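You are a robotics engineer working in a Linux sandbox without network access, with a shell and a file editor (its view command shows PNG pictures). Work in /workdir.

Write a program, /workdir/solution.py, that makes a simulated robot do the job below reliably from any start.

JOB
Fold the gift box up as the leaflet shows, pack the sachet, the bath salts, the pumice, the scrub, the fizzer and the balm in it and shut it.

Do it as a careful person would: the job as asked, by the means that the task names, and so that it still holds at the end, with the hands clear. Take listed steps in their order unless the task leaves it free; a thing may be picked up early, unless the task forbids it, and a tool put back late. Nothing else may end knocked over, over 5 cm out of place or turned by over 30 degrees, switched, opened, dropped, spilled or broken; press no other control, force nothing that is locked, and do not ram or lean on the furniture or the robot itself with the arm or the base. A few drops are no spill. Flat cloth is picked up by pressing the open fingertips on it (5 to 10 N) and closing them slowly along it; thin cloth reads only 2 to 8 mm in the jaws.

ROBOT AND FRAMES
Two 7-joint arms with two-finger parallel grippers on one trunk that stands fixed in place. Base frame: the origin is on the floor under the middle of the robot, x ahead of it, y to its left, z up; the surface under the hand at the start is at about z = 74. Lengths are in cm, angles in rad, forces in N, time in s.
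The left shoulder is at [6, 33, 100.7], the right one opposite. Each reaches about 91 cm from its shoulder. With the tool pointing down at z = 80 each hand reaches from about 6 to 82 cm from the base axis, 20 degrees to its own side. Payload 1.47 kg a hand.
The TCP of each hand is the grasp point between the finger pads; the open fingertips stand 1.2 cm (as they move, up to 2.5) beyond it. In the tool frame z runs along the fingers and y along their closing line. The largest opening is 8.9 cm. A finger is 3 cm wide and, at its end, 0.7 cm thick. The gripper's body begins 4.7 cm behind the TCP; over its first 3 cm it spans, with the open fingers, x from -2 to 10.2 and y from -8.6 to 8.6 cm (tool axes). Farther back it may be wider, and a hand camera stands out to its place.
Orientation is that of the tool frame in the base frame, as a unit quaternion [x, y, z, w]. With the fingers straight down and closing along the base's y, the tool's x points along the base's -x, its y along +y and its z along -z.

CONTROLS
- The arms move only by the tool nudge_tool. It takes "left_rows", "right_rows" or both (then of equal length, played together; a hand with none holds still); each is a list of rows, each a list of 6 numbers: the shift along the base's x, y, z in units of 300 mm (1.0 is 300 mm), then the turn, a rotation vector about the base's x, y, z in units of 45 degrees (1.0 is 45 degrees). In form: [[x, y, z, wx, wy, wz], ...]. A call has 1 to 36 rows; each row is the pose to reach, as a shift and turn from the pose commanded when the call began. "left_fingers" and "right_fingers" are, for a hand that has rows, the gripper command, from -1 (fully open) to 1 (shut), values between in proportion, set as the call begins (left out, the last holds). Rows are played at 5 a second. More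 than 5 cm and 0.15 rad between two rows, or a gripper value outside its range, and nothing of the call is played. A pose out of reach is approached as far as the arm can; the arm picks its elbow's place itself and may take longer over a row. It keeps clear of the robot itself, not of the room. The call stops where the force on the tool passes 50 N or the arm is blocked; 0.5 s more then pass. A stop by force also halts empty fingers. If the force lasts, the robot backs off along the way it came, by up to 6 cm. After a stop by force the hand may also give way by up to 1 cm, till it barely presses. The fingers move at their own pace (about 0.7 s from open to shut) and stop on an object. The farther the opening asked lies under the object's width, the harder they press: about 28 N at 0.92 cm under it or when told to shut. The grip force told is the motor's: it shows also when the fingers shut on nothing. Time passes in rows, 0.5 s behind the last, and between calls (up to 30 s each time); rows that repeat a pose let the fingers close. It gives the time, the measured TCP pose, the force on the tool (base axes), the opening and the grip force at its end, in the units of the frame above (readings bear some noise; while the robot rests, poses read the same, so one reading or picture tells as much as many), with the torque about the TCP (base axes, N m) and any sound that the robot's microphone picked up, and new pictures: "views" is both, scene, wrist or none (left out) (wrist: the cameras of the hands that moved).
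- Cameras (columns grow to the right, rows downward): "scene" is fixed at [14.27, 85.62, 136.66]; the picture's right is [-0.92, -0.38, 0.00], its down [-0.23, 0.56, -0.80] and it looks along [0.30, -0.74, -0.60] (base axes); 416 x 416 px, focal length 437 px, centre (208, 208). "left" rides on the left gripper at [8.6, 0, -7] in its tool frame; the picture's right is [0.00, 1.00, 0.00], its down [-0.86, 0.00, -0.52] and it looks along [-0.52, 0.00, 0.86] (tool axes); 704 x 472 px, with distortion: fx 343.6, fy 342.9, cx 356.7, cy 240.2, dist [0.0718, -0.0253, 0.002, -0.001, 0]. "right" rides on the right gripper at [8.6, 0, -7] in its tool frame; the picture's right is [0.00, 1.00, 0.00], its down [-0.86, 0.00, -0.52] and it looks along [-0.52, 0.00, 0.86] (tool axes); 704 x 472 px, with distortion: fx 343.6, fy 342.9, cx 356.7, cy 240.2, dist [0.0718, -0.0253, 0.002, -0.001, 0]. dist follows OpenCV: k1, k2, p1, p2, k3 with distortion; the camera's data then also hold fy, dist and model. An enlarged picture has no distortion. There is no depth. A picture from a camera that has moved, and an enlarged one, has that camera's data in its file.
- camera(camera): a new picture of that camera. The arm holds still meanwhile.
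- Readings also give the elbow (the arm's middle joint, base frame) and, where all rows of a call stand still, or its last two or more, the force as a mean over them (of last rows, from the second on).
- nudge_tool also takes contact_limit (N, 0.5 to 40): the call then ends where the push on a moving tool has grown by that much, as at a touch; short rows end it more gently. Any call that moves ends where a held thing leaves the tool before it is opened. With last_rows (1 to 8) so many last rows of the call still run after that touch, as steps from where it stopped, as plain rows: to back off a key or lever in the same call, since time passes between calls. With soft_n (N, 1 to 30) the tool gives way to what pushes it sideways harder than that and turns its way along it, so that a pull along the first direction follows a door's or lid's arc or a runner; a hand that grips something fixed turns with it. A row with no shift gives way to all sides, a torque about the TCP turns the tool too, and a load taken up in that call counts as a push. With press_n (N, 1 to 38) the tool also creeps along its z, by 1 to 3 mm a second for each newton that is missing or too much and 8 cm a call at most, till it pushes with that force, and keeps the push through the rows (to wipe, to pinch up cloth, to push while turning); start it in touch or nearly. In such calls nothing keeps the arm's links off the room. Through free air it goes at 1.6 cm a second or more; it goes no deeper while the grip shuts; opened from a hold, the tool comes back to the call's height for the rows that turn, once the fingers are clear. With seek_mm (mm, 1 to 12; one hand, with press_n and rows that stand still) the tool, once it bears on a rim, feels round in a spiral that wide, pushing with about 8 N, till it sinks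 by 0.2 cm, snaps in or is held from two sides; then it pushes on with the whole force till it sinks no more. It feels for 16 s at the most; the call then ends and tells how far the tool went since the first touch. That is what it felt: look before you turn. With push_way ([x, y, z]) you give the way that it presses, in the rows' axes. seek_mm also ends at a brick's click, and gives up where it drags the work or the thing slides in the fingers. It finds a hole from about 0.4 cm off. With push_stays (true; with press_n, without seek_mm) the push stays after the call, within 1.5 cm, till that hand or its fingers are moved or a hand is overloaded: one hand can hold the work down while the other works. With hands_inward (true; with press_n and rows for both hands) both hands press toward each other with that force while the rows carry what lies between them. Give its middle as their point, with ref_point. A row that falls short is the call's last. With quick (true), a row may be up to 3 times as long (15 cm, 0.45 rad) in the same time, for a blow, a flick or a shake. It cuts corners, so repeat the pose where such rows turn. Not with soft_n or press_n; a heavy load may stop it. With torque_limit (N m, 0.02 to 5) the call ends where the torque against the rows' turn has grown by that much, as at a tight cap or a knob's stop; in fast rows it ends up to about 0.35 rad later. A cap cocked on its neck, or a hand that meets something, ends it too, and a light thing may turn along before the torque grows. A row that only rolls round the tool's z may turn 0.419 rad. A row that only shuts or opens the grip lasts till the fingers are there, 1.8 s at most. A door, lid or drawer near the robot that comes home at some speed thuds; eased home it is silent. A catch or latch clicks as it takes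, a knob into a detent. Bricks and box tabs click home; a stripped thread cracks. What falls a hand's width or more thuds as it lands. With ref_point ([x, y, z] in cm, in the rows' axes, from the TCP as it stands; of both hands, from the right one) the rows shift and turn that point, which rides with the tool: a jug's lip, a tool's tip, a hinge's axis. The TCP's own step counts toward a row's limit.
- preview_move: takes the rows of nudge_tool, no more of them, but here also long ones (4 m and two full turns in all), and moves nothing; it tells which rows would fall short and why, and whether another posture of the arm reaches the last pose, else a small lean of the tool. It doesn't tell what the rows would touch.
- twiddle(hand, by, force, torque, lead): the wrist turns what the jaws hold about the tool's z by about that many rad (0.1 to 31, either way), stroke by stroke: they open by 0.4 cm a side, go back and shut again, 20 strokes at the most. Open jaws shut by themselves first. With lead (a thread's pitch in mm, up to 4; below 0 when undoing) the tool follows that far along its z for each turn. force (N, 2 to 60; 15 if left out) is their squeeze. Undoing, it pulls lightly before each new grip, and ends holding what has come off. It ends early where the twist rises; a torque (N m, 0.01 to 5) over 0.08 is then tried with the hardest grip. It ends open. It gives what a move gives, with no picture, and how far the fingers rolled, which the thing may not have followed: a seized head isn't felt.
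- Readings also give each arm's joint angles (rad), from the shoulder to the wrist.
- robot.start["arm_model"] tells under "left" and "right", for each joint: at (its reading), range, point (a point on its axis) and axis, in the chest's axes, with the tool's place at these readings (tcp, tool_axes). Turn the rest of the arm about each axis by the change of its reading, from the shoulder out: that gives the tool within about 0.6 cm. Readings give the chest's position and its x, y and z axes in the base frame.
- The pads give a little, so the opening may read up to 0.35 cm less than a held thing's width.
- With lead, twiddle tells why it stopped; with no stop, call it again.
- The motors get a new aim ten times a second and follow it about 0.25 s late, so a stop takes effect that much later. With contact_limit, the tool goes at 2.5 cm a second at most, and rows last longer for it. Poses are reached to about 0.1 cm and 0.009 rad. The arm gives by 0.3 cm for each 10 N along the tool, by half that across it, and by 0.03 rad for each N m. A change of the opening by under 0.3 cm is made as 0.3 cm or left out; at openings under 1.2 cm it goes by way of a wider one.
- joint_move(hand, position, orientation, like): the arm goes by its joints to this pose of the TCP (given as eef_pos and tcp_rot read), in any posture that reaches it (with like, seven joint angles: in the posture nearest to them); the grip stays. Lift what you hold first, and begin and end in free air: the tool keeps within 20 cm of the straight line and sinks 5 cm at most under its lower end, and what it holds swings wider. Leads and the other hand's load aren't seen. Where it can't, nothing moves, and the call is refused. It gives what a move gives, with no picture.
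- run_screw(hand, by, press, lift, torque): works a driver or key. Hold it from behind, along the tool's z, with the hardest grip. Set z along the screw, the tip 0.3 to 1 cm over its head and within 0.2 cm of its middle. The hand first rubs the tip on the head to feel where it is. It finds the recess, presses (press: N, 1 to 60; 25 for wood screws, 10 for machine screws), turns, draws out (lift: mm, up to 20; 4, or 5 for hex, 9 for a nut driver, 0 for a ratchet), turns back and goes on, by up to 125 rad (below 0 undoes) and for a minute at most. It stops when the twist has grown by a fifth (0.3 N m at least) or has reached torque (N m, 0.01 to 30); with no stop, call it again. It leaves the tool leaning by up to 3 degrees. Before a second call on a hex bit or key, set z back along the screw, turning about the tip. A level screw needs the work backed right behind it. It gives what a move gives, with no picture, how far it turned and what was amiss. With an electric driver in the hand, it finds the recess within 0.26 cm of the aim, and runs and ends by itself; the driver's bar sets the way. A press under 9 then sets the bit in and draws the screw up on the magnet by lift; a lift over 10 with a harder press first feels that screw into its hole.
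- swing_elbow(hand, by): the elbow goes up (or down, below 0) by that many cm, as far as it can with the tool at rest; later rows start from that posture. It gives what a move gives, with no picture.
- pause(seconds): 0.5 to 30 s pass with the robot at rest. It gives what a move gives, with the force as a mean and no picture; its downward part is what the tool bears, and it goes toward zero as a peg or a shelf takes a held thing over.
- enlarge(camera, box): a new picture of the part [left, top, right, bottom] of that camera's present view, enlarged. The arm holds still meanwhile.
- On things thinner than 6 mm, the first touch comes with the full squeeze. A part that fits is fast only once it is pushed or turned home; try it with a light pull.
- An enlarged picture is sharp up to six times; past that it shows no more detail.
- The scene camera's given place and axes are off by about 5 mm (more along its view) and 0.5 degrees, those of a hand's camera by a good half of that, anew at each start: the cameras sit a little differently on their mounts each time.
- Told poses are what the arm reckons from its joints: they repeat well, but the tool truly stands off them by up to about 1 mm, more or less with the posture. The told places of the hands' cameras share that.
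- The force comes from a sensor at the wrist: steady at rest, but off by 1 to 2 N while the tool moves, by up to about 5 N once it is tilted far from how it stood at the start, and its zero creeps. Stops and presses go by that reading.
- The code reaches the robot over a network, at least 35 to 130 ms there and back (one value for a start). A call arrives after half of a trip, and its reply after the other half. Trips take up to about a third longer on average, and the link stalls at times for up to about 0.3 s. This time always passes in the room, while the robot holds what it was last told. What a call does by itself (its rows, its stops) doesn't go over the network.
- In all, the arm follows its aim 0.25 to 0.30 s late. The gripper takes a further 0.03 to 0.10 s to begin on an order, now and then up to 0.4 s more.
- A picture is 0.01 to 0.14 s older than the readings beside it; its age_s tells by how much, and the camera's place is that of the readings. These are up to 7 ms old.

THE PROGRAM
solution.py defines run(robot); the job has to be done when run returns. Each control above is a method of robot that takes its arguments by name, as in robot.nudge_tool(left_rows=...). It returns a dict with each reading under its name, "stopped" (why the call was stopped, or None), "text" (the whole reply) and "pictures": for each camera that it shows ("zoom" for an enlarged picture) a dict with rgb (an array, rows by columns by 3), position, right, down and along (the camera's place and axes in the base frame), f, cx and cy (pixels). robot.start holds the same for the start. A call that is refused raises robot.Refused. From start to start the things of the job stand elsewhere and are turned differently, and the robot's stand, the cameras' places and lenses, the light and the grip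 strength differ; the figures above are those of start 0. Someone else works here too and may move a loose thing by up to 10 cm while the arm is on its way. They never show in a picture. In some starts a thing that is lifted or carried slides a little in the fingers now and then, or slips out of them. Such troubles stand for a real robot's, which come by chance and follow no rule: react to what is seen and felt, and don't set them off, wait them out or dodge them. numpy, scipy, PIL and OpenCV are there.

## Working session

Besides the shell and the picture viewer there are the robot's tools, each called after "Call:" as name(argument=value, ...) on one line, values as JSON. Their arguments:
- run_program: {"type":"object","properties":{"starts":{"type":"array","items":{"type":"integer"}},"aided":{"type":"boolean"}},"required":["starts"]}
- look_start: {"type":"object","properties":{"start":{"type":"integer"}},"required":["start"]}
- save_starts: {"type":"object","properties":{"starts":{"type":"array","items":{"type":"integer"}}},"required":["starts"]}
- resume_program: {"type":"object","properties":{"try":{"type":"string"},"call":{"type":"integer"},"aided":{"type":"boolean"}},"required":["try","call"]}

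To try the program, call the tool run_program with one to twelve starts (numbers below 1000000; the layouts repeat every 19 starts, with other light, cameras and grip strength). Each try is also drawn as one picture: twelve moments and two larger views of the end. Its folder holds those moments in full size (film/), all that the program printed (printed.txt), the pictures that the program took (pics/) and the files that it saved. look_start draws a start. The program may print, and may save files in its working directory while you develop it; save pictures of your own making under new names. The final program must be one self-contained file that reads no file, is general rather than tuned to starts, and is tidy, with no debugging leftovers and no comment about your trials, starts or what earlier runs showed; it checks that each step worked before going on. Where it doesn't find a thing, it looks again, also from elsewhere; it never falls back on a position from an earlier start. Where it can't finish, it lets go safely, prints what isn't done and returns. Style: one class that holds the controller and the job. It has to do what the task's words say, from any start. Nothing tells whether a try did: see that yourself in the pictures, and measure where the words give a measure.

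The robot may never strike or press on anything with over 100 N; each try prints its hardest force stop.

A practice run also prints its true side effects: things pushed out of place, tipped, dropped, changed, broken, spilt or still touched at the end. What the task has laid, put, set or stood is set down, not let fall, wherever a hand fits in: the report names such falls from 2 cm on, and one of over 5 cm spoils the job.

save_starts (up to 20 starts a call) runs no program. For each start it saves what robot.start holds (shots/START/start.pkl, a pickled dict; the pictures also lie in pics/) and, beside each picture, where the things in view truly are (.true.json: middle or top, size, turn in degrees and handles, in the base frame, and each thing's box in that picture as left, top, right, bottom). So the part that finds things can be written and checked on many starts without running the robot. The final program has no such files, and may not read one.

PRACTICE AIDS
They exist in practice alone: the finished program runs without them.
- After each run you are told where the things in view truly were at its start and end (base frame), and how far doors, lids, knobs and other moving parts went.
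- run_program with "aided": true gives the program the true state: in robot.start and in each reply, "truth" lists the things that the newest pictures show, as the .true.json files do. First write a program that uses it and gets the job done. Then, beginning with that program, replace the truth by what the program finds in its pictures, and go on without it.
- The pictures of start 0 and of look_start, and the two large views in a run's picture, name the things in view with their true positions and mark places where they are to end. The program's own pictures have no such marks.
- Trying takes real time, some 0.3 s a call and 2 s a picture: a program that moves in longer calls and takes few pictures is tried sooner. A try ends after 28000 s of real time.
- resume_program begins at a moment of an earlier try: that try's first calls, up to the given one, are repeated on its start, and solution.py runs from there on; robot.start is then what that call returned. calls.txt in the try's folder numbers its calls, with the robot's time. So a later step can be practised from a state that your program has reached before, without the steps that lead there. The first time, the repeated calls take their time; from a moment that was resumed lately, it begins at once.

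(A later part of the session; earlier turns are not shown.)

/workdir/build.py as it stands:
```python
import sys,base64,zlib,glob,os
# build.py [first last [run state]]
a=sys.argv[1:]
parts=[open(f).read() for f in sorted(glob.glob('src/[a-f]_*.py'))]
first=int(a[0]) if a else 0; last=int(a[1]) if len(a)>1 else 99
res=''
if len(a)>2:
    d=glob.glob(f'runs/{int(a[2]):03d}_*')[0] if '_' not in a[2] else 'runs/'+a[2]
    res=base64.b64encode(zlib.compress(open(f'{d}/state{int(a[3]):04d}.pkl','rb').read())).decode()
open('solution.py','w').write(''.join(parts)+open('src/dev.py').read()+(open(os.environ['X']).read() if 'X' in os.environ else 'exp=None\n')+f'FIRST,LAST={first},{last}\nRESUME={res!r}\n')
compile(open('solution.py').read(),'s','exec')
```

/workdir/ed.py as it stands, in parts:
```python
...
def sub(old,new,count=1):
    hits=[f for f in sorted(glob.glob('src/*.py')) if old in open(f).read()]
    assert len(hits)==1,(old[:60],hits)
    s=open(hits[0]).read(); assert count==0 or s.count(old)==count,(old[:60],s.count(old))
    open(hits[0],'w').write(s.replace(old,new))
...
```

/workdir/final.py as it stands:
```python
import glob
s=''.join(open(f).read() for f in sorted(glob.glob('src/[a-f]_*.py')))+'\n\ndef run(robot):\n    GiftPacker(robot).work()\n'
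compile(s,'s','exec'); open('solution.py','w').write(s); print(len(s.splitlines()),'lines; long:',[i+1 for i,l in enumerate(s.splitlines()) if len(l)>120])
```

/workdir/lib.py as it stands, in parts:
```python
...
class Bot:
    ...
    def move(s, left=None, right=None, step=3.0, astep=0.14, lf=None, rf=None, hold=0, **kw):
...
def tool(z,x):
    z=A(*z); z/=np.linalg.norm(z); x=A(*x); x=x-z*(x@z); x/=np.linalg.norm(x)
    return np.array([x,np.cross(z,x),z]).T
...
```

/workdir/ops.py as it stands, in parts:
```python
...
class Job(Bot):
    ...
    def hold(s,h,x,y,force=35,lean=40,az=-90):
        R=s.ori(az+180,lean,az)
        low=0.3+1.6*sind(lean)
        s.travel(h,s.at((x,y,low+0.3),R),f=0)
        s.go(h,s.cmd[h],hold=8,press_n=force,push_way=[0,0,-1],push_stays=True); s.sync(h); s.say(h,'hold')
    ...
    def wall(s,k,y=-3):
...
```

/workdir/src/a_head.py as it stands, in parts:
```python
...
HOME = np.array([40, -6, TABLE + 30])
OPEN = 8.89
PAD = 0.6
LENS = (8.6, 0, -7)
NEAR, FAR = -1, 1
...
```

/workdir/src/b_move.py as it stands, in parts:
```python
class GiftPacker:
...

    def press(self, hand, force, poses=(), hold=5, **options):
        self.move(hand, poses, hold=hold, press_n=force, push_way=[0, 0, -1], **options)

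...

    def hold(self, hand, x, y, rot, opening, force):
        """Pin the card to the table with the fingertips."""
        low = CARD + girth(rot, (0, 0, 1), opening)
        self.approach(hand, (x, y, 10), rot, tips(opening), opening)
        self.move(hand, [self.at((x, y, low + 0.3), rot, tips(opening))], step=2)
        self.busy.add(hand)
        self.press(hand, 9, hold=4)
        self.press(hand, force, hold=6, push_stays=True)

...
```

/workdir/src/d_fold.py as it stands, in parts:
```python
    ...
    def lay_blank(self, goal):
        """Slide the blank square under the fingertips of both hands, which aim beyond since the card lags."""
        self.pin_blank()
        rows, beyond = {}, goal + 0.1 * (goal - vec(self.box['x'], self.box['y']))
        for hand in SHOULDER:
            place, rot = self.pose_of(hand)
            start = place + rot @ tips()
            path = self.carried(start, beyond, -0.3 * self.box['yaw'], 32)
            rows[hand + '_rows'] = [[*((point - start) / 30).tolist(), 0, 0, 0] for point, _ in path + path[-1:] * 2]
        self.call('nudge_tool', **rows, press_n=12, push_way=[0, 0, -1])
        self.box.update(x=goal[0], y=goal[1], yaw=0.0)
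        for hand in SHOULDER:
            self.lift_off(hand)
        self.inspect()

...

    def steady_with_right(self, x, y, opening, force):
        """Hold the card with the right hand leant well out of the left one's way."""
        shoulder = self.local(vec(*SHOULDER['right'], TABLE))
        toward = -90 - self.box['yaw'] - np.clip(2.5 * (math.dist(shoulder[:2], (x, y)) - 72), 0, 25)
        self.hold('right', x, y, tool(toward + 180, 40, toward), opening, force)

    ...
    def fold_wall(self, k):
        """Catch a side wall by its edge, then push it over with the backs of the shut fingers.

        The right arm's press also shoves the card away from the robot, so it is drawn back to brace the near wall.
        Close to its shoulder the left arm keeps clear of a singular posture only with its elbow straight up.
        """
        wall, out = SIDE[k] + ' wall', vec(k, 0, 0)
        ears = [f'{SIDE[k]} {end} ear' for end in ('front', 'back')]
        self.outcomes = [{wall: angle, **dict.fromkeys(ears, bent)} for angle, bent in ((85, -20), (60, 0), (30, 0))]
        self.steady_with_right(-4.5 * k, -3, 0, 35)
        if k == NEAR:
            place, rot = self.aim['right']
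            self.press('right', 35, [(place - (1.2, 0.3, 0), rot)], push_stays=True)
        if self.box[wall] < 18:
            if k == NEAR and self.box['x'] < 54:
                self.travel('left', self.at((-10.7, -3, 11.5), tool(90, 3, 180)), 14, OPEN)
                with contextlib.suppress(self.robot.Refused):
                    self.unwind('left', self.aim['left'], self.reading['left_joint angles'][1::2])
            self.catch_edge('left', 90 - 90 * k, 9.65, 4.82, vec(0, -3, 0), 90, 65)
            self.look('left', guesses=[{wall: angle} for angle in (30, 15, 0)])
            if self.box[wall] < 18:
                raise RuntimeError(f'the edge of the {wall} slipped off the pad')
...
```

```bash
cd /workdir && python3 - <<'E'
from ed import *
sub('''        self.steady_with_right(-4.5 * k, -3, 0, 35)
        if k == NEAR:
            place, rot = self.aim['right']
            self.press('right', 35, [(place - (1.2, 0.3, 0), rot)], push_stays=True)
''','''        self.steady_with_right(-4.5 * k, -3, 0, 35, (-0.5, -0.15, -1) if k == NEAR else DOWN)
''')
sub("The right arm's press also shoves the card away from the robot, so it is drawn back to brace the near wall.","A straight press of the right arm shoves the card away from the robot; it slants back to brace the near wall.")
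sub("def steady_with_right(self, x, y, opening, force):","def steady_with_right(self, x, y, opening, force, way=DOWN):")
sub("tool(toward + 180, 40, toward), opening, force)","tool(toward + 180, 40, toward), opening, force, way)")
sub("def hold(self, hand, x, y, rot, opening, force):","def hold(self, hand, x, y, rot, opening, force, way=DOWN):")
sub("self.press(hand, force, hold=6, push_stays=True)","self.press(hand, force, hold=6, way=way, push_stays=True)")
sub('''    def press(self, hand, force, poses=(), hold=5, **options):
        self.move(hand, poses, hold=hold, press_n=force, push_way=[0, 0, -1], **options)''','''    def press(self, hand, force, poses=(), hold=5, way=DOWN, **options):
        self.move(hand, poses, hold=hold, press_n=force, push_way=list(way), **options)''')
sub("press_n=12, push_way=[0, 0, -1])","press_n=12, push_way=list(DOWN))")
sub("OPEN = 8.89\n","DOWN = (0, 0, -1)\nOPEN = 8.89\n")
E
python3 build.py 1 2 106_start248 126
```

```text
(no output)
```

Call:
resume_program(try="106_start248", call=126, aided=true)

```text
start 248: the program ran to its end; ended at 366 s after 109 calls; force stops 0; side effects: none; picture: runs/107_start248/film.png
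truly, at the start (base frame, cm): gift box middle [67.9, 23.4, 74.1], turned 38.0 degrees; sachet middle [58.6, -13.4, 75.6], turned 65.0 degrees; gift box inside top [67.8, 23.6, 74.3], turned 38.0 degrees; bath salts middle [78.1, -14.5, 75.7], turned 56.0 degrees; pumice middle [66.2, -17.9, 75.5], turned 61.0 degrees; scrub middle [74.0, -22.0, 75.6], turned 53.0 degrees; fizzer middle [62.8, -5.8, 75.6], turned 61.0 degrees; balm middle [70.5, -10.2, 75.4], turned 71.0 degrees; pink toiletry tray middle [68.3, -14.0, 74.6], turned 61.0 degrees; gift box left back ear middle [51.9, 24.2, 74.1], turned to 0.0 degrees (shut 90.0, open 0.0); gift box left side middle [58.4, 16.0, 74.1], turned to 0.0 degrees (shut 90.0, open 0.0); gift box left lid wing middle [46.2, 33.0, 74.1], turned to 0.0 degrees (shut 90.0, open 0.0); gift box left front ear middle [65.1, 7.5, 74.1], turned to -0.0 degrees (shut 90.0, open 0.0)
truly, at the end (base frame, cm): gift box middle [58.5, 21.1, 74.2], turned -1.0 degrees; sachet middle [58.6, -13.4, 75.6], turned 65.0 degrees; gift box inside top [58.5, 21.2, 74.3], turned -1.0 degrees; bath salts middle [78.1, -14.5, 75.7], turned 56.0 degrees; pumice middle [66.2, -17.9, 75.5], turned 61.0 degrees; fizzer middle [62.8, -5.8, 75.6], turned 61.0 degrees; balm middle [70.5, -10.2, 75.4], turned 71.0 degrees; gift box right front ear middle [69.1, 10.3, 76.4], turned to -11.4 degrees (shut 90.0, open 0.0); gift box inner wall middle [58.4, 5.1, 74.2], turned to -0.0 degrees (shut 90.0, open 0.0); gift box wall top middle [58.4, 7.7, 74.2], turned to 0.1 degrees (shut 90.0, open 0.0); gift box left back ear middle [47.4, 31.4, 76.3], turned to -28.0 degrees (shut 90.0, open 0.0); gift box back wall middle [58.6, 31.6, 74.2], turned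 to -0.0 degrees (shut 90.0, open 0.0); gift box front wall middle [58.4, 10.5, 74.2], turned to 0.0 degrees (shut 90.0, open 0.0); gift box right back ear middle [69.3, 31.4, 76.4], turned to -11.4 degrees (shut 90.0, open 0.0); gift box left side middle [48.5, 21.2, 76.5], turned to 81.4 degrees (shut 90.0, open 0.0); gift box lid middle [58.7, 41.7, 74.1], turned to 0.0 degrees (shut 90.0, open 0.0)
truly, parts that move: gift box left back ear turns from 90 (shut) to 0 (open) degrees: 0 at the start, -53.8 to 0 on the way, -28 at the end; gift box left side turns from 90 (shut) to 0 (open) degrees: 0 at the start, 0 to 153.2 on the way, 81.4 at the end; gift box left lid wing turns from 90 (shut) to 0 (open) degrees: 0 at the start, 0 to 0.1 on the way, 0.1 at the end; gift box left front ear turns from 90 (shut) to 0 (open) degrees: -0 at the start, -53.8 to -0 on the way, -28 at the end; gift box right back ear turns from 90 (shut) to 0 (open) degrees: 0 at the start, -26.5 to 0 on the way, -11.4 at the end; gift box right lid wing turns from 90 (shut) to 0 (open) degrees: 0 at the start, 0 to 0.1 on the way, 0.1 at the end; gift box back wall turns from 90 (shut) to 0 (open) degrees: -0 at the start, -0 to -0 on the way, -0 at the end; gift box lid turns from 90 (shut) to 0 (open) degrees: -0 at the start, -0 to -0 on the way, 0 at the end
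done 235 366.1
```

```bash
cd /workdir && cut -c1-110 runs/107_start248/log.txt | sed -n '8,28p'
```

```text
131 t183 look0 r 107/113 64.95 20.80 3.6 e(-0.1 -0.0 -0.4)
132 t185    . move r [ 4.42 -3.04  1.64] [0.  0.  0.2] 0.0 g23 [-2.1 -1.3  2.2  1.   1.7  0.9 -1.3] -10.0
133 t187    . move r [ 4.54 -2.93  1.26] [-1.1 -0.7  4.8] 0.0 g21 [-2.1 -1.3  2.2  1.   1.7  0.9 -1.3] -10.0
134 t188    . move r [ 4.33 -2.99  1.24] [ 6.9  1.5 21.4] 0.0 g22 [-2.1 -1.3  2.2  1.1  1.8  0.8 -1.4] -9.0
135 t189    . move l [-1.2  11.26 20.62] [-0.3  0.6 -0. ] 0.0 g23 [-0.   0.1  0.1  2.  -0.   0.8  0. ]
136 t192    . move l [-10.76  -3.03  11.53] [-0.1  0.7  0.1] 8.88 g0 [ 0.3  0.2  0.1  2.1 -0.   0.8  2. ]
137 t194    . move l [-10.71  -3.07   4.02] [0.2 0.7 0.1] 8.88 g0 [ 0.3  0.3  0.1  2.1 -0.1  0.6  2. ]
138 t194 look1 l 50/63 64.82 20.91 3.9 e(-0.2 0.1 -0.1)
139 t196    . move l [-10.6   -3.06  -0.17] [0.1 0.5 0. ] 8.88 g0 [ 0.3  0.4  0.   2.1 -0.1  0.5  2. ]
140 t197    . move l [-10.61  -2.99  -0.91] [-0.1  0.7  0.5] 8.88 g0 [ 0.3  0.4  0.   2.1 -0.1  0.5  2. ]
141 t198    . move l [-10.64  -3.    -0.94] [-0.7  1.2  4.2] 8.88 g0 [ 0.3  0.5  0.   2.1 -0.1  0.5  2. ]
142 t200    . move l [-9.84 -3.14 -1.02] [-10.6   0.2   6.4] 8.92 g0 [ 0.3  0.5  0.   2.1 -0.1  0.5  2. ]
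143 t203    . move l [-9.68 -3.13 -0.02] [-13.5   0.   -1. ] 8.92 g0 [ 0.3  0.5  0.   2.1 -0.1  0.6  2. ]
144 t208    . move l [-7.91 -3.16  2.74] [-26.    3.1  10.3] 8.88 g0 [ 0.3  0.4  0.   2.  -0.   0.7  2. ]
145 t210    . move l [-11.9   -3.     6.44] [0.  0.4 0.3] 8.88 g0 [ 0.3  0.3  0.   2.2 -0.   0.7  2. ]
146 t210 look2 l 48/52 64.84 20.96 3.8 e(-0.2 0.2 -0.2) nw25
147 t212    . move r [ 4.22 -3.24  1.26] [11.   2.8 28. ] 0.0 g22 [-2.1 -1.3  2.2  1.1  1.8  0.8 -1.4] -9.0
148 t213    . move l [-11.89  -3.15   7.65] [-0.2  0.6  0.2] 8.88 g0 [ 0.3  0.2  0.   2.2 -0.   0.7  2. ]
149 t214    . move l [-15.99  -3.02   7.58] [0.1 0.1 0.3] 0.0 g23 [ 0.3  0.2  0.1  2.2 -0.   0.7  2. ]
150 t216    . move l [-16.02  -3.03   6.05] [0.2 0.5 0.1] 0.0 g22 [ 0.3  0.2  0.1  2.3 -0.   0.7  2. ]
151 t223    . move l [-7.04 -3.07  2.16] [-11.8   3.2  13.2] 0.0 g23 [ 0.3  0.5  0.   1.9 -0.   0.7  1.9]
```

```bash
cd /workdir && python3 - <<'E'
from ed import *
sub("(-0.5, -0.15, -1)","(-0.4, -0.1, -1)")
E
python3 build.py 0 2
```

```text
(no output)
```

Call:
run_program(starts=[436,228,236,256,273,400], aided=true)

```text
start 436: the program ran to its end; ended at 231 s after 147 calls; force stops 0; side effects: none; picture: runs/108_start436/film.png
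truly, at the start (base frame, cm): gift box middle [42.1, 22.1, 74.1], turned 5.0 degrees; sachet middle [61.7, -12.1, 75.6], turned -85.0 degrees; gift box inside top [42.1, 22.3, 74.3], turned 5.0 degrees; bath salts middle [44.2, -20.8, 75.7], turned -94.0 degrees; pumice middle [52.9, -12.0, 75.5], turned -89.0 degrees; scrub middle [44.1, -12.2, 75.6], turned -97.0 degrees; fizzer middle [61.8, -20.8, 75.6], turned -89.0 degrees; balm middle [53.0, -20.8, 75.4], turned -79.0 degrees; gift box front wall middle [43.1, 11.6, 74.1], turned to -0.0 degrees (shut 90.0, open 0.0); gift box right side middle [54.1, 23.2, 74.1], turned to 0.0 degrees (shut 90.0, open 0.0); gift box wall top middle [43.3, 8.9, 74.1], turned to -0.0 degrees (shut 90.0, open 0.0); gift box right front ear middle [55.1, 12.5, 74.1], turned to -0.0 degrees (shut 90.0, open 0.0); gift box back wall middle [41.1, 32.7, 74.1], turned to -0.0 degrees (shut 90.0, open 0.0); gift box inner wall middle [43.6, 6.2, 74.1], turned to 0.0 degrees (shut 90.0, open 0.0); gift box left side middle [30.1, 21.0, 74.1], turned to 0.0 degrees (shut 90.0, open 0.0); gift box right back ear middle [53.1, 33.7, 74.1], turned to 0.0 degrees (shut 90.0, open 0.0)
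truly, at the end (base frame, cm): gift box middle [41.9, 22.2, 74.2], turned 4.0 degrees; sachet middle [61.7, -12.1, 75.6], turned -85.0 degrees; gift box inside top [41.8, 22.4, 74.3], turned 4.0 degrees; bath salts middle [44.2, -20.8, 75.7], turned -94.0 degrees; pumice middle [52.9, -12.0, 75.5], turned -89.0 degrees; scrub middle [44.1, -12.2, 75.6], turned -97.0 degrees; fizzer middle [61.8, -20.8, 75.6], turned -89.0 degrees; gift box right front ear middle [53.4, 12.3, 76.4], turned to -12.2 degrees (shut 90.0, open 0.0); gift box inner wall middle [43.0, 6.2, 74.2], turned to -0.0 degrees (shut 90.0, open 0.0); gift box wall top middle [42.8, 8.9, 74.2], turned to 0.1 degrees (shut 90.0, open 0.0); gift box back wall middle [41.1, 32.8, 74.2], turned to 0.0 degrees (shut 90.0, open 0.0); gift box left back ear middle [29.9, 31.5, 76.4], turned to -30.9 degrees (shut 90.0, open 0.0); gift box front wall middle [42.6, 11.7, 74.2], turned to 0.0 degrees (shut 90.0, open 0.0); gift box right back ear middle [51.8, 33.4, 76.4], turned to -12.3 degrees (shut 90.0, open 0.0); gift box lid middle [40.4, 42.8, 74.1], turned to -0.0 degrees (shut 90.0, open 0.0); gift box left side middle [32.0, 21.5, 76.6], turned to 83.9 degrees (shut 90.0, open 0.0)
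truly, parts that move: gift box front wall turns from 90 (shut) to 0 (open) degrees: -0 at the start, -0 to 0.1 on the way, 0 at the end; gift box right side turns from 90 (shut) to 0 (open) degrees: 0 at the start, 0 to 146.3 on the way, 77.9 at the end; gift box wall top turns from 90 (shut) to 0 (open) degrees: -0 at the start, -0 to 0.1 on the way, 0.1 at the end; gift box right front ear turns from 90 (shut) to 0 (open) degrees: -0 at the start, -27.9 to -0 on the way, -12.2 at the end; gift box back wall turns from 90 (shut) to 0 (open) degrees: -0 at the start, -0 to -0 on the way, 0 at the end; gift box inner wall turns from 90 (shut) to 0 (open) degrees: 0 at the start, 0 to 0 on the way, -0 at the end; gift box left side turns from 90 (shut) to 0 (open) degrees: 0 at the start, 0 to 154.5 on the way, 83.9 at the end; gift box right back ear turns from 90 (shut) to 0 (open) degrees: 0 at the start, -27.9 to 0 on the way, -12.3 at the end
done 147 231.0

start 228: the program ran to its end; ended at 277 s after 195 calls; force stops 0; side effects: none; picture: runs/108_start228/film.png
truly, at the start (base frame, cm): gift box middle [38.0, 16.4, 74.1], turned 2.0 degrees; sachet middle [53.0, -29.7, 75.6], turned -125.0 degrees; gift box inside top [38.0, 16.6, 74.3], turned 2.0 degrees; bath salts middle [33.9, -25.4, 75.7], turned -134.0 degrees; pumice middle [46.2, -24.1, 75.5], turned -129.0 degrees; scrub middle [39.3, -18.7, 75.6], turned -137.0 degrees; fizzer middle [47.5, -36.5, 75.6], turned -129.0 degrees; balm middle [40.7, -31.0, 75.4], turned -119.0 degrees; pink toiletry tray middle [43.5, -27.5, 74.6], turned -129.0 degrees; gift box wall top middle [38.5, 3.1, 74.1], turned to -0.0 degrees (shut 90.0, open 0.0); gift box front wall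 middle [38.4, 5.8, 74.1], turned to -0.0 degrees (shut 90.0, open 0.0); gift box inner wall middle [38.6, 0.4, 74.1], turned to 0.0 degrees (shut 90.0, open 0.0); gift box right front ear middle [50.4, 6.1, 74.1], turned to -0.0 degrees (shut 90.0, open 0.0); gift box left front ear middle [26.4, 5.2, 74.1], turned to -0.0 degrees (shut 90.0, open 0.0); gift box leaflet middle [65.7, 12.9, 87.3], turned -95.0 degrees; gift box right side middle [50.1, 16.8, 74.1], turned to 0.0 degrees (shut 90.0, open 0.0)
truly, at the end (base frame, cm): gift box middle [36.0, 20.0, 74.2], turned -2.0 degrees; sachet middle [53.0, -29.7, 75.6], turned -125.0 degrees; gift box inside top [36.0, 20.2, 74.3], turned -2.0 degrees; bath salts middle [33.9, -25.4, 75.7], turned -134.0 degrees; pumice middle [46.2, -24.1, 75.5], turned -129.0 degrees; scrub middle [39.3, -18.7, 75.6], turned -137.0 degrees; fizzer middle [47.5, -36.5, 75.6], turned -129.0 degrees; balm middle [40.7, -31.0, 75.4], turned -119.0 degrees; gift box right front ear middle [46.5, 9.0, 76.3], turned to -13.5 degrees (shut 90.0, open 0.0); gift box inner wall middle [35.5, 4.0, 74.2], turned to -0.0 degrees (shut 90.0, open 0.0); gift box left back ear middle [24.8, 30.4, 76.3], turned to -35.4 degrees (shut 90.0, open 0.0); gift box wall top middle [35.5, 6.7, 74.2], turned to 0.1 degrees (shut 90.0, open 0.0); gift box back wall middle [36.3, 30.6, 74.2], turned to -0.0 degrees (shut 90.0, open 0.0); gift box front wall middle [35.6, 9.4, 74.2], turned to 0.0 degrees (shut 90.0, open 0.0); gift box right back ear middle [47.1, 30.1, 76.4], turned to -13.5 degrees (shut 90.0, open 0.0); gift box left side middle [26.0, 20.3, 76.5], turned to 83.0 degrees (shut 90.0, open 0.0)
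truly, parts that move: gift box wall top turns from 90 (shut) to 0 (open) degrees: -0 at the start, -0 to 0.1 on the way, 0.1 at the end; gift box front wall turns from 90 (shut) to 0 (open) degrees: -0 at the start, -0 to 0.1 on the way, 0 at the end; gift box inner wall turns from 90 (shut) to 0 (open) degrees: 0 at the start, 0 to 0 on the way, -0 at the end; gift box right front ear turns from 90 (shut) to 0 (open) degrees: -0 at the start, -29.4 to -0 on the way, -13.5 at the end; gift box left front ear turns from 90 (shut) to 0 (open) degrees: -0 at the start, -65.1 to -0 on the way, -35.4 at the end; gift box right side turns from 90 (shut) to 0 (open) degrees: 0 at the start, 0 to 147.1 on the way, 77.6 at the end; gift box lid turns from 90 (shut) to 0 (open) degrees: 0 at the start, 0 to 0 on the way, 0 at the end; gift box back wall turns from 90 (shut) to 0 (open) degrees: -0 at the start, -0 to -0 on the way, -0 at the end
done 195 276.6

start 236: the program ran to its end; ended at 303 s after 200 calls; force stops 0; side effects: none; picture: runs/108_start236/film.png
truly, at the start (base frame, cm): gift box middle [66.1, 29.2, 74.1], turned -4.0 degrees; sachet middle [68.0, -24.9, 75.6], turned 172.0 degrees; gift box inside top [66.2, 29.4, 74.3], turned -4.0 degrees; bath salts middle [63.3, -5.9, 75.7], turned 163.0 degrees; pumice middle [70.0, -16.3, 75.5], turned 168.0 degrees; scrub middle [71.7, -7.7, 75.6], turned 160.0 degrees; fizzer middle [59.5, -23.1, 75.6], turned 168.0 degrees; balm middle [61.4, -14.5, 75.4], turned 178.0 degrees; gift box front wall middle [65.4, 18.6, 74.1], turned to -0.0 degrees (shut 90.0, open 0.0); gift box wall top middle [65.2, 15.9, 74.1], turned to -0.0 degrees (shut 90.0, open 0.0); gift box left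 front ear middle [53.3, 19.4, 74.1], turned to -0.0 degrees (shut 90.0, open 0.0); gift box inner wall middle [65.0, 13.2, 74.1], turned to -0.0 degrees (shut 90.0, open 0.0); gift box left side middle [54.1, 30.1, 74.1], turned to 0.0 degrees (shut 90.0, open 0.0); gift box right front ear middle [77.4, 17.6, 74.1], turned to -0.0 degrees (shut 90.0, open 0.0); gift box right side middle [78.2, 28.3, 74.1], turned to 0.0 degrees (shut 90.0, open 0.0); gift box back wall middle [66.9, 39.7, 74.1], turned to -0.0 degrees (shut 90.0, open 0.0)
truly, at the end (base frame, cm): gift box middle [58.4, 21.2, 74.1], turned -1.0 degrees; sachet middle [68.0, -24.9, 75.6], turned 172.0 degrees; gift box inside top [58.4, 21.3, 74.3], turned -1.0 degrees; bath salts middle [63.3, -5.9, 75.7], turned 163.0 degrees; pumice middle [70.0, -16.3, 75.5], turned 168.0 degrees; scrub middle [71.7, -7.7, 75.6], turned 160.0 degrees; fizzer middle [59.5, -23.1, 75.6], turned 168.0 degrees; balm middle [61.4, -14.5, 75.4], turned 178.0 degrees; gift box right front ear middle [68.8, 10.3, 76.4], turned to -9.9 degrees (shut 90.0, open 0.0); gift box inner wall middle [58.1, 5.2, 74.2], turned to -0.0 degrees (shut 90.0, open 0.0); gift box wall top middle [58.1, 7.9, 74.2], turned to 0.1 degrees (shut 90.0, open 0.0); gift box left back ear middle [47.3, 31.5, 76.4], turned to -31.5 degrees (shut 90.0, open 0.0); gift box back wall middle [58.6, 31.7, 74.1], turned to -0.0 degrees (shut 90.0, open 0.0); gift box front wall middle [58.2, 10.6, 74.2], turned to 0.0 degrees (shut 90.0, open 0.0); gift box right back ear middle [69.2, 31.4, 76.4], turned to -9.8 degrees (shut 90.0, open 0.0); gift box left side middle [48.5, 21.4, 76.5], turned to 82.8 degrees (shut 90.0, open 0.0)
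truly, parts that move: gift box front wall turns from 90 (shut) to 0 (open) degrees: -0 at the start, -0 to -0 on the way, 0 at the end; gift box wall top turns from 90 (shut) to 0 (open) degrees: -0 at the start, -0 to 0.1 on the way, 0.1 at the end; gift box left front ear turns from 90 (shut) to 0 (open) degrees: -0 at the start, -59.6 to -0 on the way, -31.4 at the end; gift box inner wall turns from 90 (shut) to 0 (open) degrees: -0 at the start, -0 to -0 on the way, -0 at the end; gift box left side turns from 90 (shut) to 0 (open) degrees: 0 at the start, 0 to 154.9 on the way, 82.8 at the end; gift box right front ear turns from 90 (shut) to 0 (open) degrees: -0 at the start, -24.3 to -0 on the way, -9.9 at the end; gift box right side turns from 90 (shut) to 0 (open) degrees: 0 at the start, 0 to 144.9 on the way, 78.9 at the end; gift box back wall turns from 90 (shut) to 0 (open) degrees: -0 at the start, -0 to -0 on the way, -0 at the end
done 200 303.2

start 256: the program ran to its end; ended at 303 s after 195 calls; force stops 0; side effects: none; picture: runs/108_start256/film.png
truly, at the start (base frame, cm): gift box middle [52.3, 18.1, 74.1], turned 7.0 degrees; sachet middle [51.5, -19.3, 75.6], turned 84.0 degrees; gift box inside top [52.2, 18.3, 74.3], turned 7.0 degrees; bath salts middle [70.3, -13.8, 75.7], turned 75.0 degrees; pumice middle [60.2, -20.9, 75.5], turned 80.0 degrees; scrub middle [68.9, -22.3, 75.6], turned 72.0 degrees; fizzer middle [53.0, -10.7, 75.6], turned 80.0 degrees; balm middle [61.6, -12.2, 75.4], turned 90.0 degrees; gift box back wall middle [51.0, 28.6, 74.1], turned to -0.0 degrees (shut 90.0, open 0.0); gift box left side middle [40.3, 16.6, 74.1], turned to 0.0 degrees (shut 90.0, open 0.0); gift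 box front wall middle [53.6, 7.6, 74.1], turned to -0.0 degrees (shut 90.0, open 0.0); gift box right side middle [64.2, 19.6, 74.1], turned to 0.0 degrees (shut 90.0, open 0.0); gift box left back ear middle [39.0, 27.1, 74.1], turned to 0.0 degrees (shut 90.0, open 0.0); gift box wall top middle [53.9, 4.9, 74.1], turned to -0.0 degrees (shut 90.0, open 0.0); gift box right back ear middle [62.9, 30.0, 74.1], turned to 0.0 degrees (shut 90.0, open 0.0); gift box left front ear middle [41.6, 6.0, 74.1], turned to -0.0 degrees (shut 90.0, open 0.0)
truly, at the end (base frame, cm): gift box middle [50.2, 17.1, 74.2], turned 3.0 degrees; sachet middle [51.5, -19.3, 75.6], turned 84.0 degrees; gift box inside top [50.2, 17.3, 74.3], turned 3.0 degrees; bath salts middle [70.3, -13.8, 75.7], turned 75.0 degrees; pumice middle [60.2, -20.9, 75.5], turned 80.0 degrees; scrub middle [68.9, -22.3, 75.6], turned 72.0 degrees; fizzer middle [53.0, -10.7, 75.6], turned 80.0 degrees; balm middle [61.6, -12.2, 75.4], turned 90.0 degrees; gift box right front ear middle [61.5, 7.0, 76.4], turned to -12.3 degrees (shut 90.0, open 0.0); gift box inner wall middle [51.0, 1.2, 74.2], turned to -0.0 degrees (shut 90.0, open 0.0); gift box wall top middle [50.9, 3.8, 74.2], turned to 0.1 degrees (shut 90.0, open 0.0); gift box back wall middle [49.7, 27.7, 74.2], turned to -0.0 degrees (shut 90.0, open 0.0); gift box left back ear middle [38.4, 26.7, 76.4], turned to -31.9 degrees (shut 90.0, open 0.0); gift box front wall middle [50.8, 6.6, 74.2], turned to 0.0 degrees (shut 90.0, open 0.0); gift box right back ear middle [60.3, 28.1, 76.4], turned to -12.3 degrees (shut 90.0, open 0.0); gift box lid middle [49.2, 37.7, 74.1], turned to 0.0 degrees (shut 90.0, open 0.0)
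truly, parts that move: gift box back wall turns from 90 (shut) to 0 (open) degrees: -0 at the start, -0 to -0 on the way, -0 at the end; gift box left side turns from 90 (shut) to 0 (open) degrees: 0 at the start, 0 to 155 on the way, 83.8 at the end; gift box front wall turns from 90 (shut) to 0 (open) degrees: -0 at the start, -0 to -0 on the way, 0 at the end; gift box right side turns from 90 (shut) to 0 (open) degrees: 0 at the start, 0 to 146.1 on the way, 79.2 at the end; gift box left back ear turns from 90 (shut) to 0 (open) degrees: 0 at the start, -59.8 to 0 on the way, -31.9 at the end; gift box wall top turns from 90 (shut) to 0 (open) degrees: -0 at the start, -0 to 0.1 on the way, 0.1 at the end; gift box right back ear turns from 90 (shut) to 0 (open) degrees: 0 at the start, -27.8 to 0 on the way, -12.3 at the end; gift box left front ear turns from 90 (shut) to 0 (open) degrees: -0 at the start, -59.8 to -0 on the way, -31.8 at the end
done 195 303.0

start 273: the program ran to its end; ended at 284 s after 181 calls; force stops 0; side effects: none; picture: runs/108_start273/film.png
truly, at the start (base frame, cm): gift box middle [42.4, 7.2, 74.1], turned -6.0 degrees; sachet middle [46.4, -22.9, 75.6], turned 9.0 degrees; gift box inside top [42.4, 7.3, 74.3], turned -6.0 degrees; bath salts middle [56.4, -39.7, 75.7], turned 0.0 degrees; pumice middle [47.0, -31.7, 75.5], turned 5.0 degrees; scrub middle [47.8, -40.4, 75.6], turned -3.0 degrees; fizzer middle [55.1, -22.1, 75.6], turned 5.0 degrees; balm middle [55.7, -30.9, 75.4], turned 15.0 degrees; gift box front wall middle [41.3, -3.4, 74.1], turned to -0.0 degrees (shut 90.0, open 0.0); gift box right side middle [54.4, 6.0, 74.1], turned to 0.0 degrees (shut 90.0, open 0.0); gift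 box wall top middle [41.0, -6.1, 74.1], turned to -0.0 degrees (shut 90.0, open 0.0); gift box right front ear middle [53.3, -4.7, 74.1], turned to -0.0 degrees (shut 90.0, open 0.0); gift box inner wall middle [40.8, -8.8, 74.1], turned to 0.0 degrees (shut 90.0, open 0.0); gift box leaflet middle [70.1, 10.2, 87.3], turned -98.0 degrees; gift box back wall middle [43.4, 17.7, 74.1], turned to -0.0 degrees (shut 90.0, open 0.0); gift box right back ear middle [55.4, 16.4, 74.1], turned to 0.0 degrees (shut 90.0, open 0.0)
truly, at the end (base frame, cm): gift box middle [41.2, 20.0, 74.2], turned -2.0 degrees; sachet middle [46.4, -22.9, 75.6], turned 9.0 degrees; gift box inside top [41.2, 20.1, 74.3], turned -2.0 degrees; gift box right front ear middle [51.5, 9.0, 76.4], turned to -12.2 degrees (shut 90.0, open 0.0); gift box inner wall middle [40.7, 4.0, 74.2], turned to -0.0 degrees (shut 90.0, open 0.0); gift box left back ear middle [30.3, 30.4, 76.4], turned to -32.6 degrees (shut 90.0, open 0.0); gift box wall top middle [40.8, 6.7, 74.2], turned to 0.1 degrees (shut 90.0, open 0.0); gift box back wall middle [41.6, 30.5, 74.2], turned to -0.0 degrees (shut 90.0, open 0.0); gift box front wall middle [40.9, 9.4, 74.2], turned to 0.0 degrees (shut 90.0, open 0.0); gift box right back ear middle [52.1, 30.1, 76.4], turned to -12.2 degrees (shut 90.0, open 0.0); gift box left side middle [31.4, 20.3, 76.6], turned to 85.8 degrees (shut 90.0, open 0.0); gift box lid middle [41.9, 40.6, 74.1], turned to 0.0 degrees (shut 90.0, open 0.0); gift box right side middle [51.2, 19.6, 76.5], turned to 80.9 degrees (shut 90.0, open 0.0); gift box left lid wing middle [30.9, 41.3, 74.2], turned to 0.1 degrees (shut 90.0, open 0.0); gift box leaflet middle [70.1, 10.2, 87.3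], turned -98.0 degrees; gift box left front ear middle [29.5, 10.1, 76.4], turned to -32.5 degrees (shut 90.0, open 0.0)
truly, parts that move: gift box front wall turns from 90 (shut) to 0 (open) degrees: -0 at the start, -0 to -0 on the way, 0 at the end; gift box right side turns from 90 (shut) to 0 (open) degrees: 0 at the start, 0 to 146.4 on the way, 80.9 at the end; gift box wall top turns from 90 (shut) to 0 (open) degrees: -0 at the start, -0 to 0.1 on the way, 0.1 at the end; gift box right front ear turns from 90 (shut) to 0 (open) degrees: -0 at the start, -27.9 to -0 on the way, -12.2 at the end; gift box inner wall turns from 90 (shut) to 0 (open) degrees: 0 at the start, 0 to 0 on the way, -0 at the end; gift box back wall turns from 90 (shut) to 0 (open) degrees: -0 at the start, -0 to -0 on the way, -0 at the end; gift box right back ear turns from 90 (shut) to 0 (open) degrees: 0 at the start, -27.9 to 0 on the way, -12.2 at the end; gift box lid turns from 90 (shut) to 0 (open) degrees: 0 at the start, 0 to 0 on the way, 0 at the end
done 181 283.3

start 400: the program ran to its end; ended at 397 s after 251 calls; force stops 0; side effects: none; picture: runs/108_start400/film.png
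truly, at the start (base frame, cm): gift box middle [67.9, 23.4, 74.1], turned 38.0 degrees; sachet middle [58.6, -13.4, 75.6], turned 65.0 degrees; gift box inside top [67.8, 23.6, 74.3], turned 38.0 degrees; bath salts middle [78.1, -14.5, 75.7], turned 56.0 degrees; pumice middle [66.2, -17.9, 75.5], turned 61.0 degrees; scrub middle [74.0, -22.0, 75.6], turned 53.0 degrees; fizzer middle [62.8, -5.8, 75.6], turned 61.0 degrees; balm middle [70.5, -10.2, 75.4], turned 71.0 degrees; gift box left side middle [58.4, 16.0, 74.1], turned to 0.0 degrees (shut 90.0, open 0.0); gift box left back ear middle [51.9, 24.2, 74.1], turned to 0.0 degrees (shut 90.0, open 0.0); gift box left front ear middle [65.1, 7.5, 74.1], turned to -0.0 degrees (shut 90.0, open 0.0); gift box left lid wing middle [46.2, 33.0, 74.1], turned to 0.0 degrees (shut 90.0, open 0.0); gift box back wall middle [61.3, 31.7, 74.1], turned to -0.0 degrees (shut 90.0, open 0.0); gift box front wall middle [74.4, 15.1, 74.1], turned to -0.0 degrees (shut 90.0, open 0.0); gift box lid middle [55.1, 39.6, 74.1], turned to -0.0 degrees (shut 90.0, open 0.0); gift box wall top middle [76.1, 13.0, 74.1], turned to -0.0 degrees (shut 90.0, open 0.0)
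truly, at the end (base frame, cm): gift box middle [58.3, 23.0, 74.2], turned -1.0 degrees; sachet middle [58.6, -13.4, 75.6], turned 65.0 degrees; gift box inside top [58.3, 23.2, 74.3], turned -1.0 degrees; bath salts middle [78.1, -14.5, 75.7], turned 56.0 degrees; fizzer middle [62.8, -5.8, 75.6], turned 61.0 degrees; balm middle [70.5, -10.2, 75.4], turned 71.0 degrees; gift box right front ear middle [68.9, 12.2, 76.4], turned to -10.3 degrees (shut 90.0, open 0.0); gift box inner wall middle [58.1, 7.0, 74.2], turned to -0.0 degrees (shut 90.0, open 0.0); gift box wall top middle [58.1, 9.7, 74.2], turned to 0.1 degrees (shut 90.0, open 0.0); gift box left back ear middle [47.5, 33.5, 76.4], turned to -23.3 degrees (shut 90.0, open 0.0); gift box back wall middle [58.4, 33.6, 74.1], turned to -0.0 degrees (shut 90.0, open 0.0); gift box front wall middle [58.2, 12.5, 74.2], turned to 0.0 degrees (shut 90.0, open 0.0); gift box right back ear middle [69.1, 33.4, 76.4], turned to -10.3 degrees (shut 90.0, open 0.0); gift box lid middle [58.6, 43.7, 74.1], turned to -0.0 degrees (shut 90.0, open 0.0); gift box left side middle [48.4, 23.2, 76.6], turned to 84.7 degrees (shut 90.0, open 0.0); gift box left front ear middle [47.2, 12.7, 76.4], turned to -23.3 degrees (shut 90.0, open 0.0)
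truly, parts that move: gift box left side turns from 90 (shut) to 0 (open) degrees: 0 at the start, 0 to 151.2 on the way, 84.7 at the end; gift box left back ear turns from 90 (shut) to 0 (open) degrees: 0 at the start, -46.5 to 0 on the way, -23.3 at the end; gift box left front ear turns from 90 (shut) to 0 (open) degrees: -0 at the start, -46.6 to -0 on the way, -23.3 at the end; gift box left lid wing turns from 90 (shut) to 0 (open) degrees: 0 at the start, 0 to 0.1 on the way, 0.1 at the end; gift box back wall turns from 90 (shut) to 0 (open) degrees: -0 at the start, -0 to -0 on the way, -0 at the end; gift box front wall turns from 90 (shut) to 0 (open) degrees: -0 at the start, -0 to -0 on the way, 0 at the end; gift box lid turns from 90 (shut) to 0 (open) degrees: -0 at the start, -0 to -0 on the way, -0 at the end; gift box wall top turns from 90 (shut) to 0 (open) degrees: -0 at the start, -0 to 0.1 on the way, 0.1 at the end
done 251 397.0
```

```bash
cd /workdir && python3 final.py && cp solution.py final_v3.py && wc -l solution.py && python3 -c "import ast;ast.parse(open('solution.py').read())" && diff final_v2.py final_v3.py
```

```text
1411 lines; long: []
1411 solution.py
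19a20
> DOWN = (0, 0, -1)
306,307c307,308
<     def press(self, hand, force, poses=(), hold=5, **options):
<         self.move(hand, poses, hold=hold, press_n=force, push_way=[0, 0, -1], **options)
---
>     def press(self, hand, force, poses=(), hold=5, way=DOWN, **options):
>         self.move(hand, poses, hold=hold, press_n=force, push_way=list(way), **options)
347c348
<     def hold(self, hand, x, y, rot, opening, force):
---
>     def hold(self, hand, x, y, rot, opening, force, way=DOWN):
354c355
<         self.press(hand, force, hold=6, push_stays=True)
---
>         self.press(hand, force, hold=6, way=way, push_stays=True)
670c671
<         self.call('nudge_tool', **rows, press_n=12, push_way=[0, 0, -1])
---
>         self.call('nudge_tool', **rows, press_n=12, push_way=list(DOWN))
705c706
<     def steady_with_right(self, x, y, opening, force):
---
>     def steady_with_right(self, x, y, opening, force, way=DOWN):
709c710
<         self.hold('right', x, y, tool(toward + 180, 40, toward), opening, force)
---
>         self.hold('right', x, y, tool(toward + 180, 40, toward), opening, force, way)
748a750
>         A straight press of the right arm shoves the card away from the robot; it slants back to brace the near wall.
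754c756
<         self.steady_with_right(-4.5 * k, -3, 0, 35)
---
>         self.steady_with_right(-4.5 * k, -3, 0, 35, (-0.4, -0.1, -1) if k == NEAR else DOWN)
```

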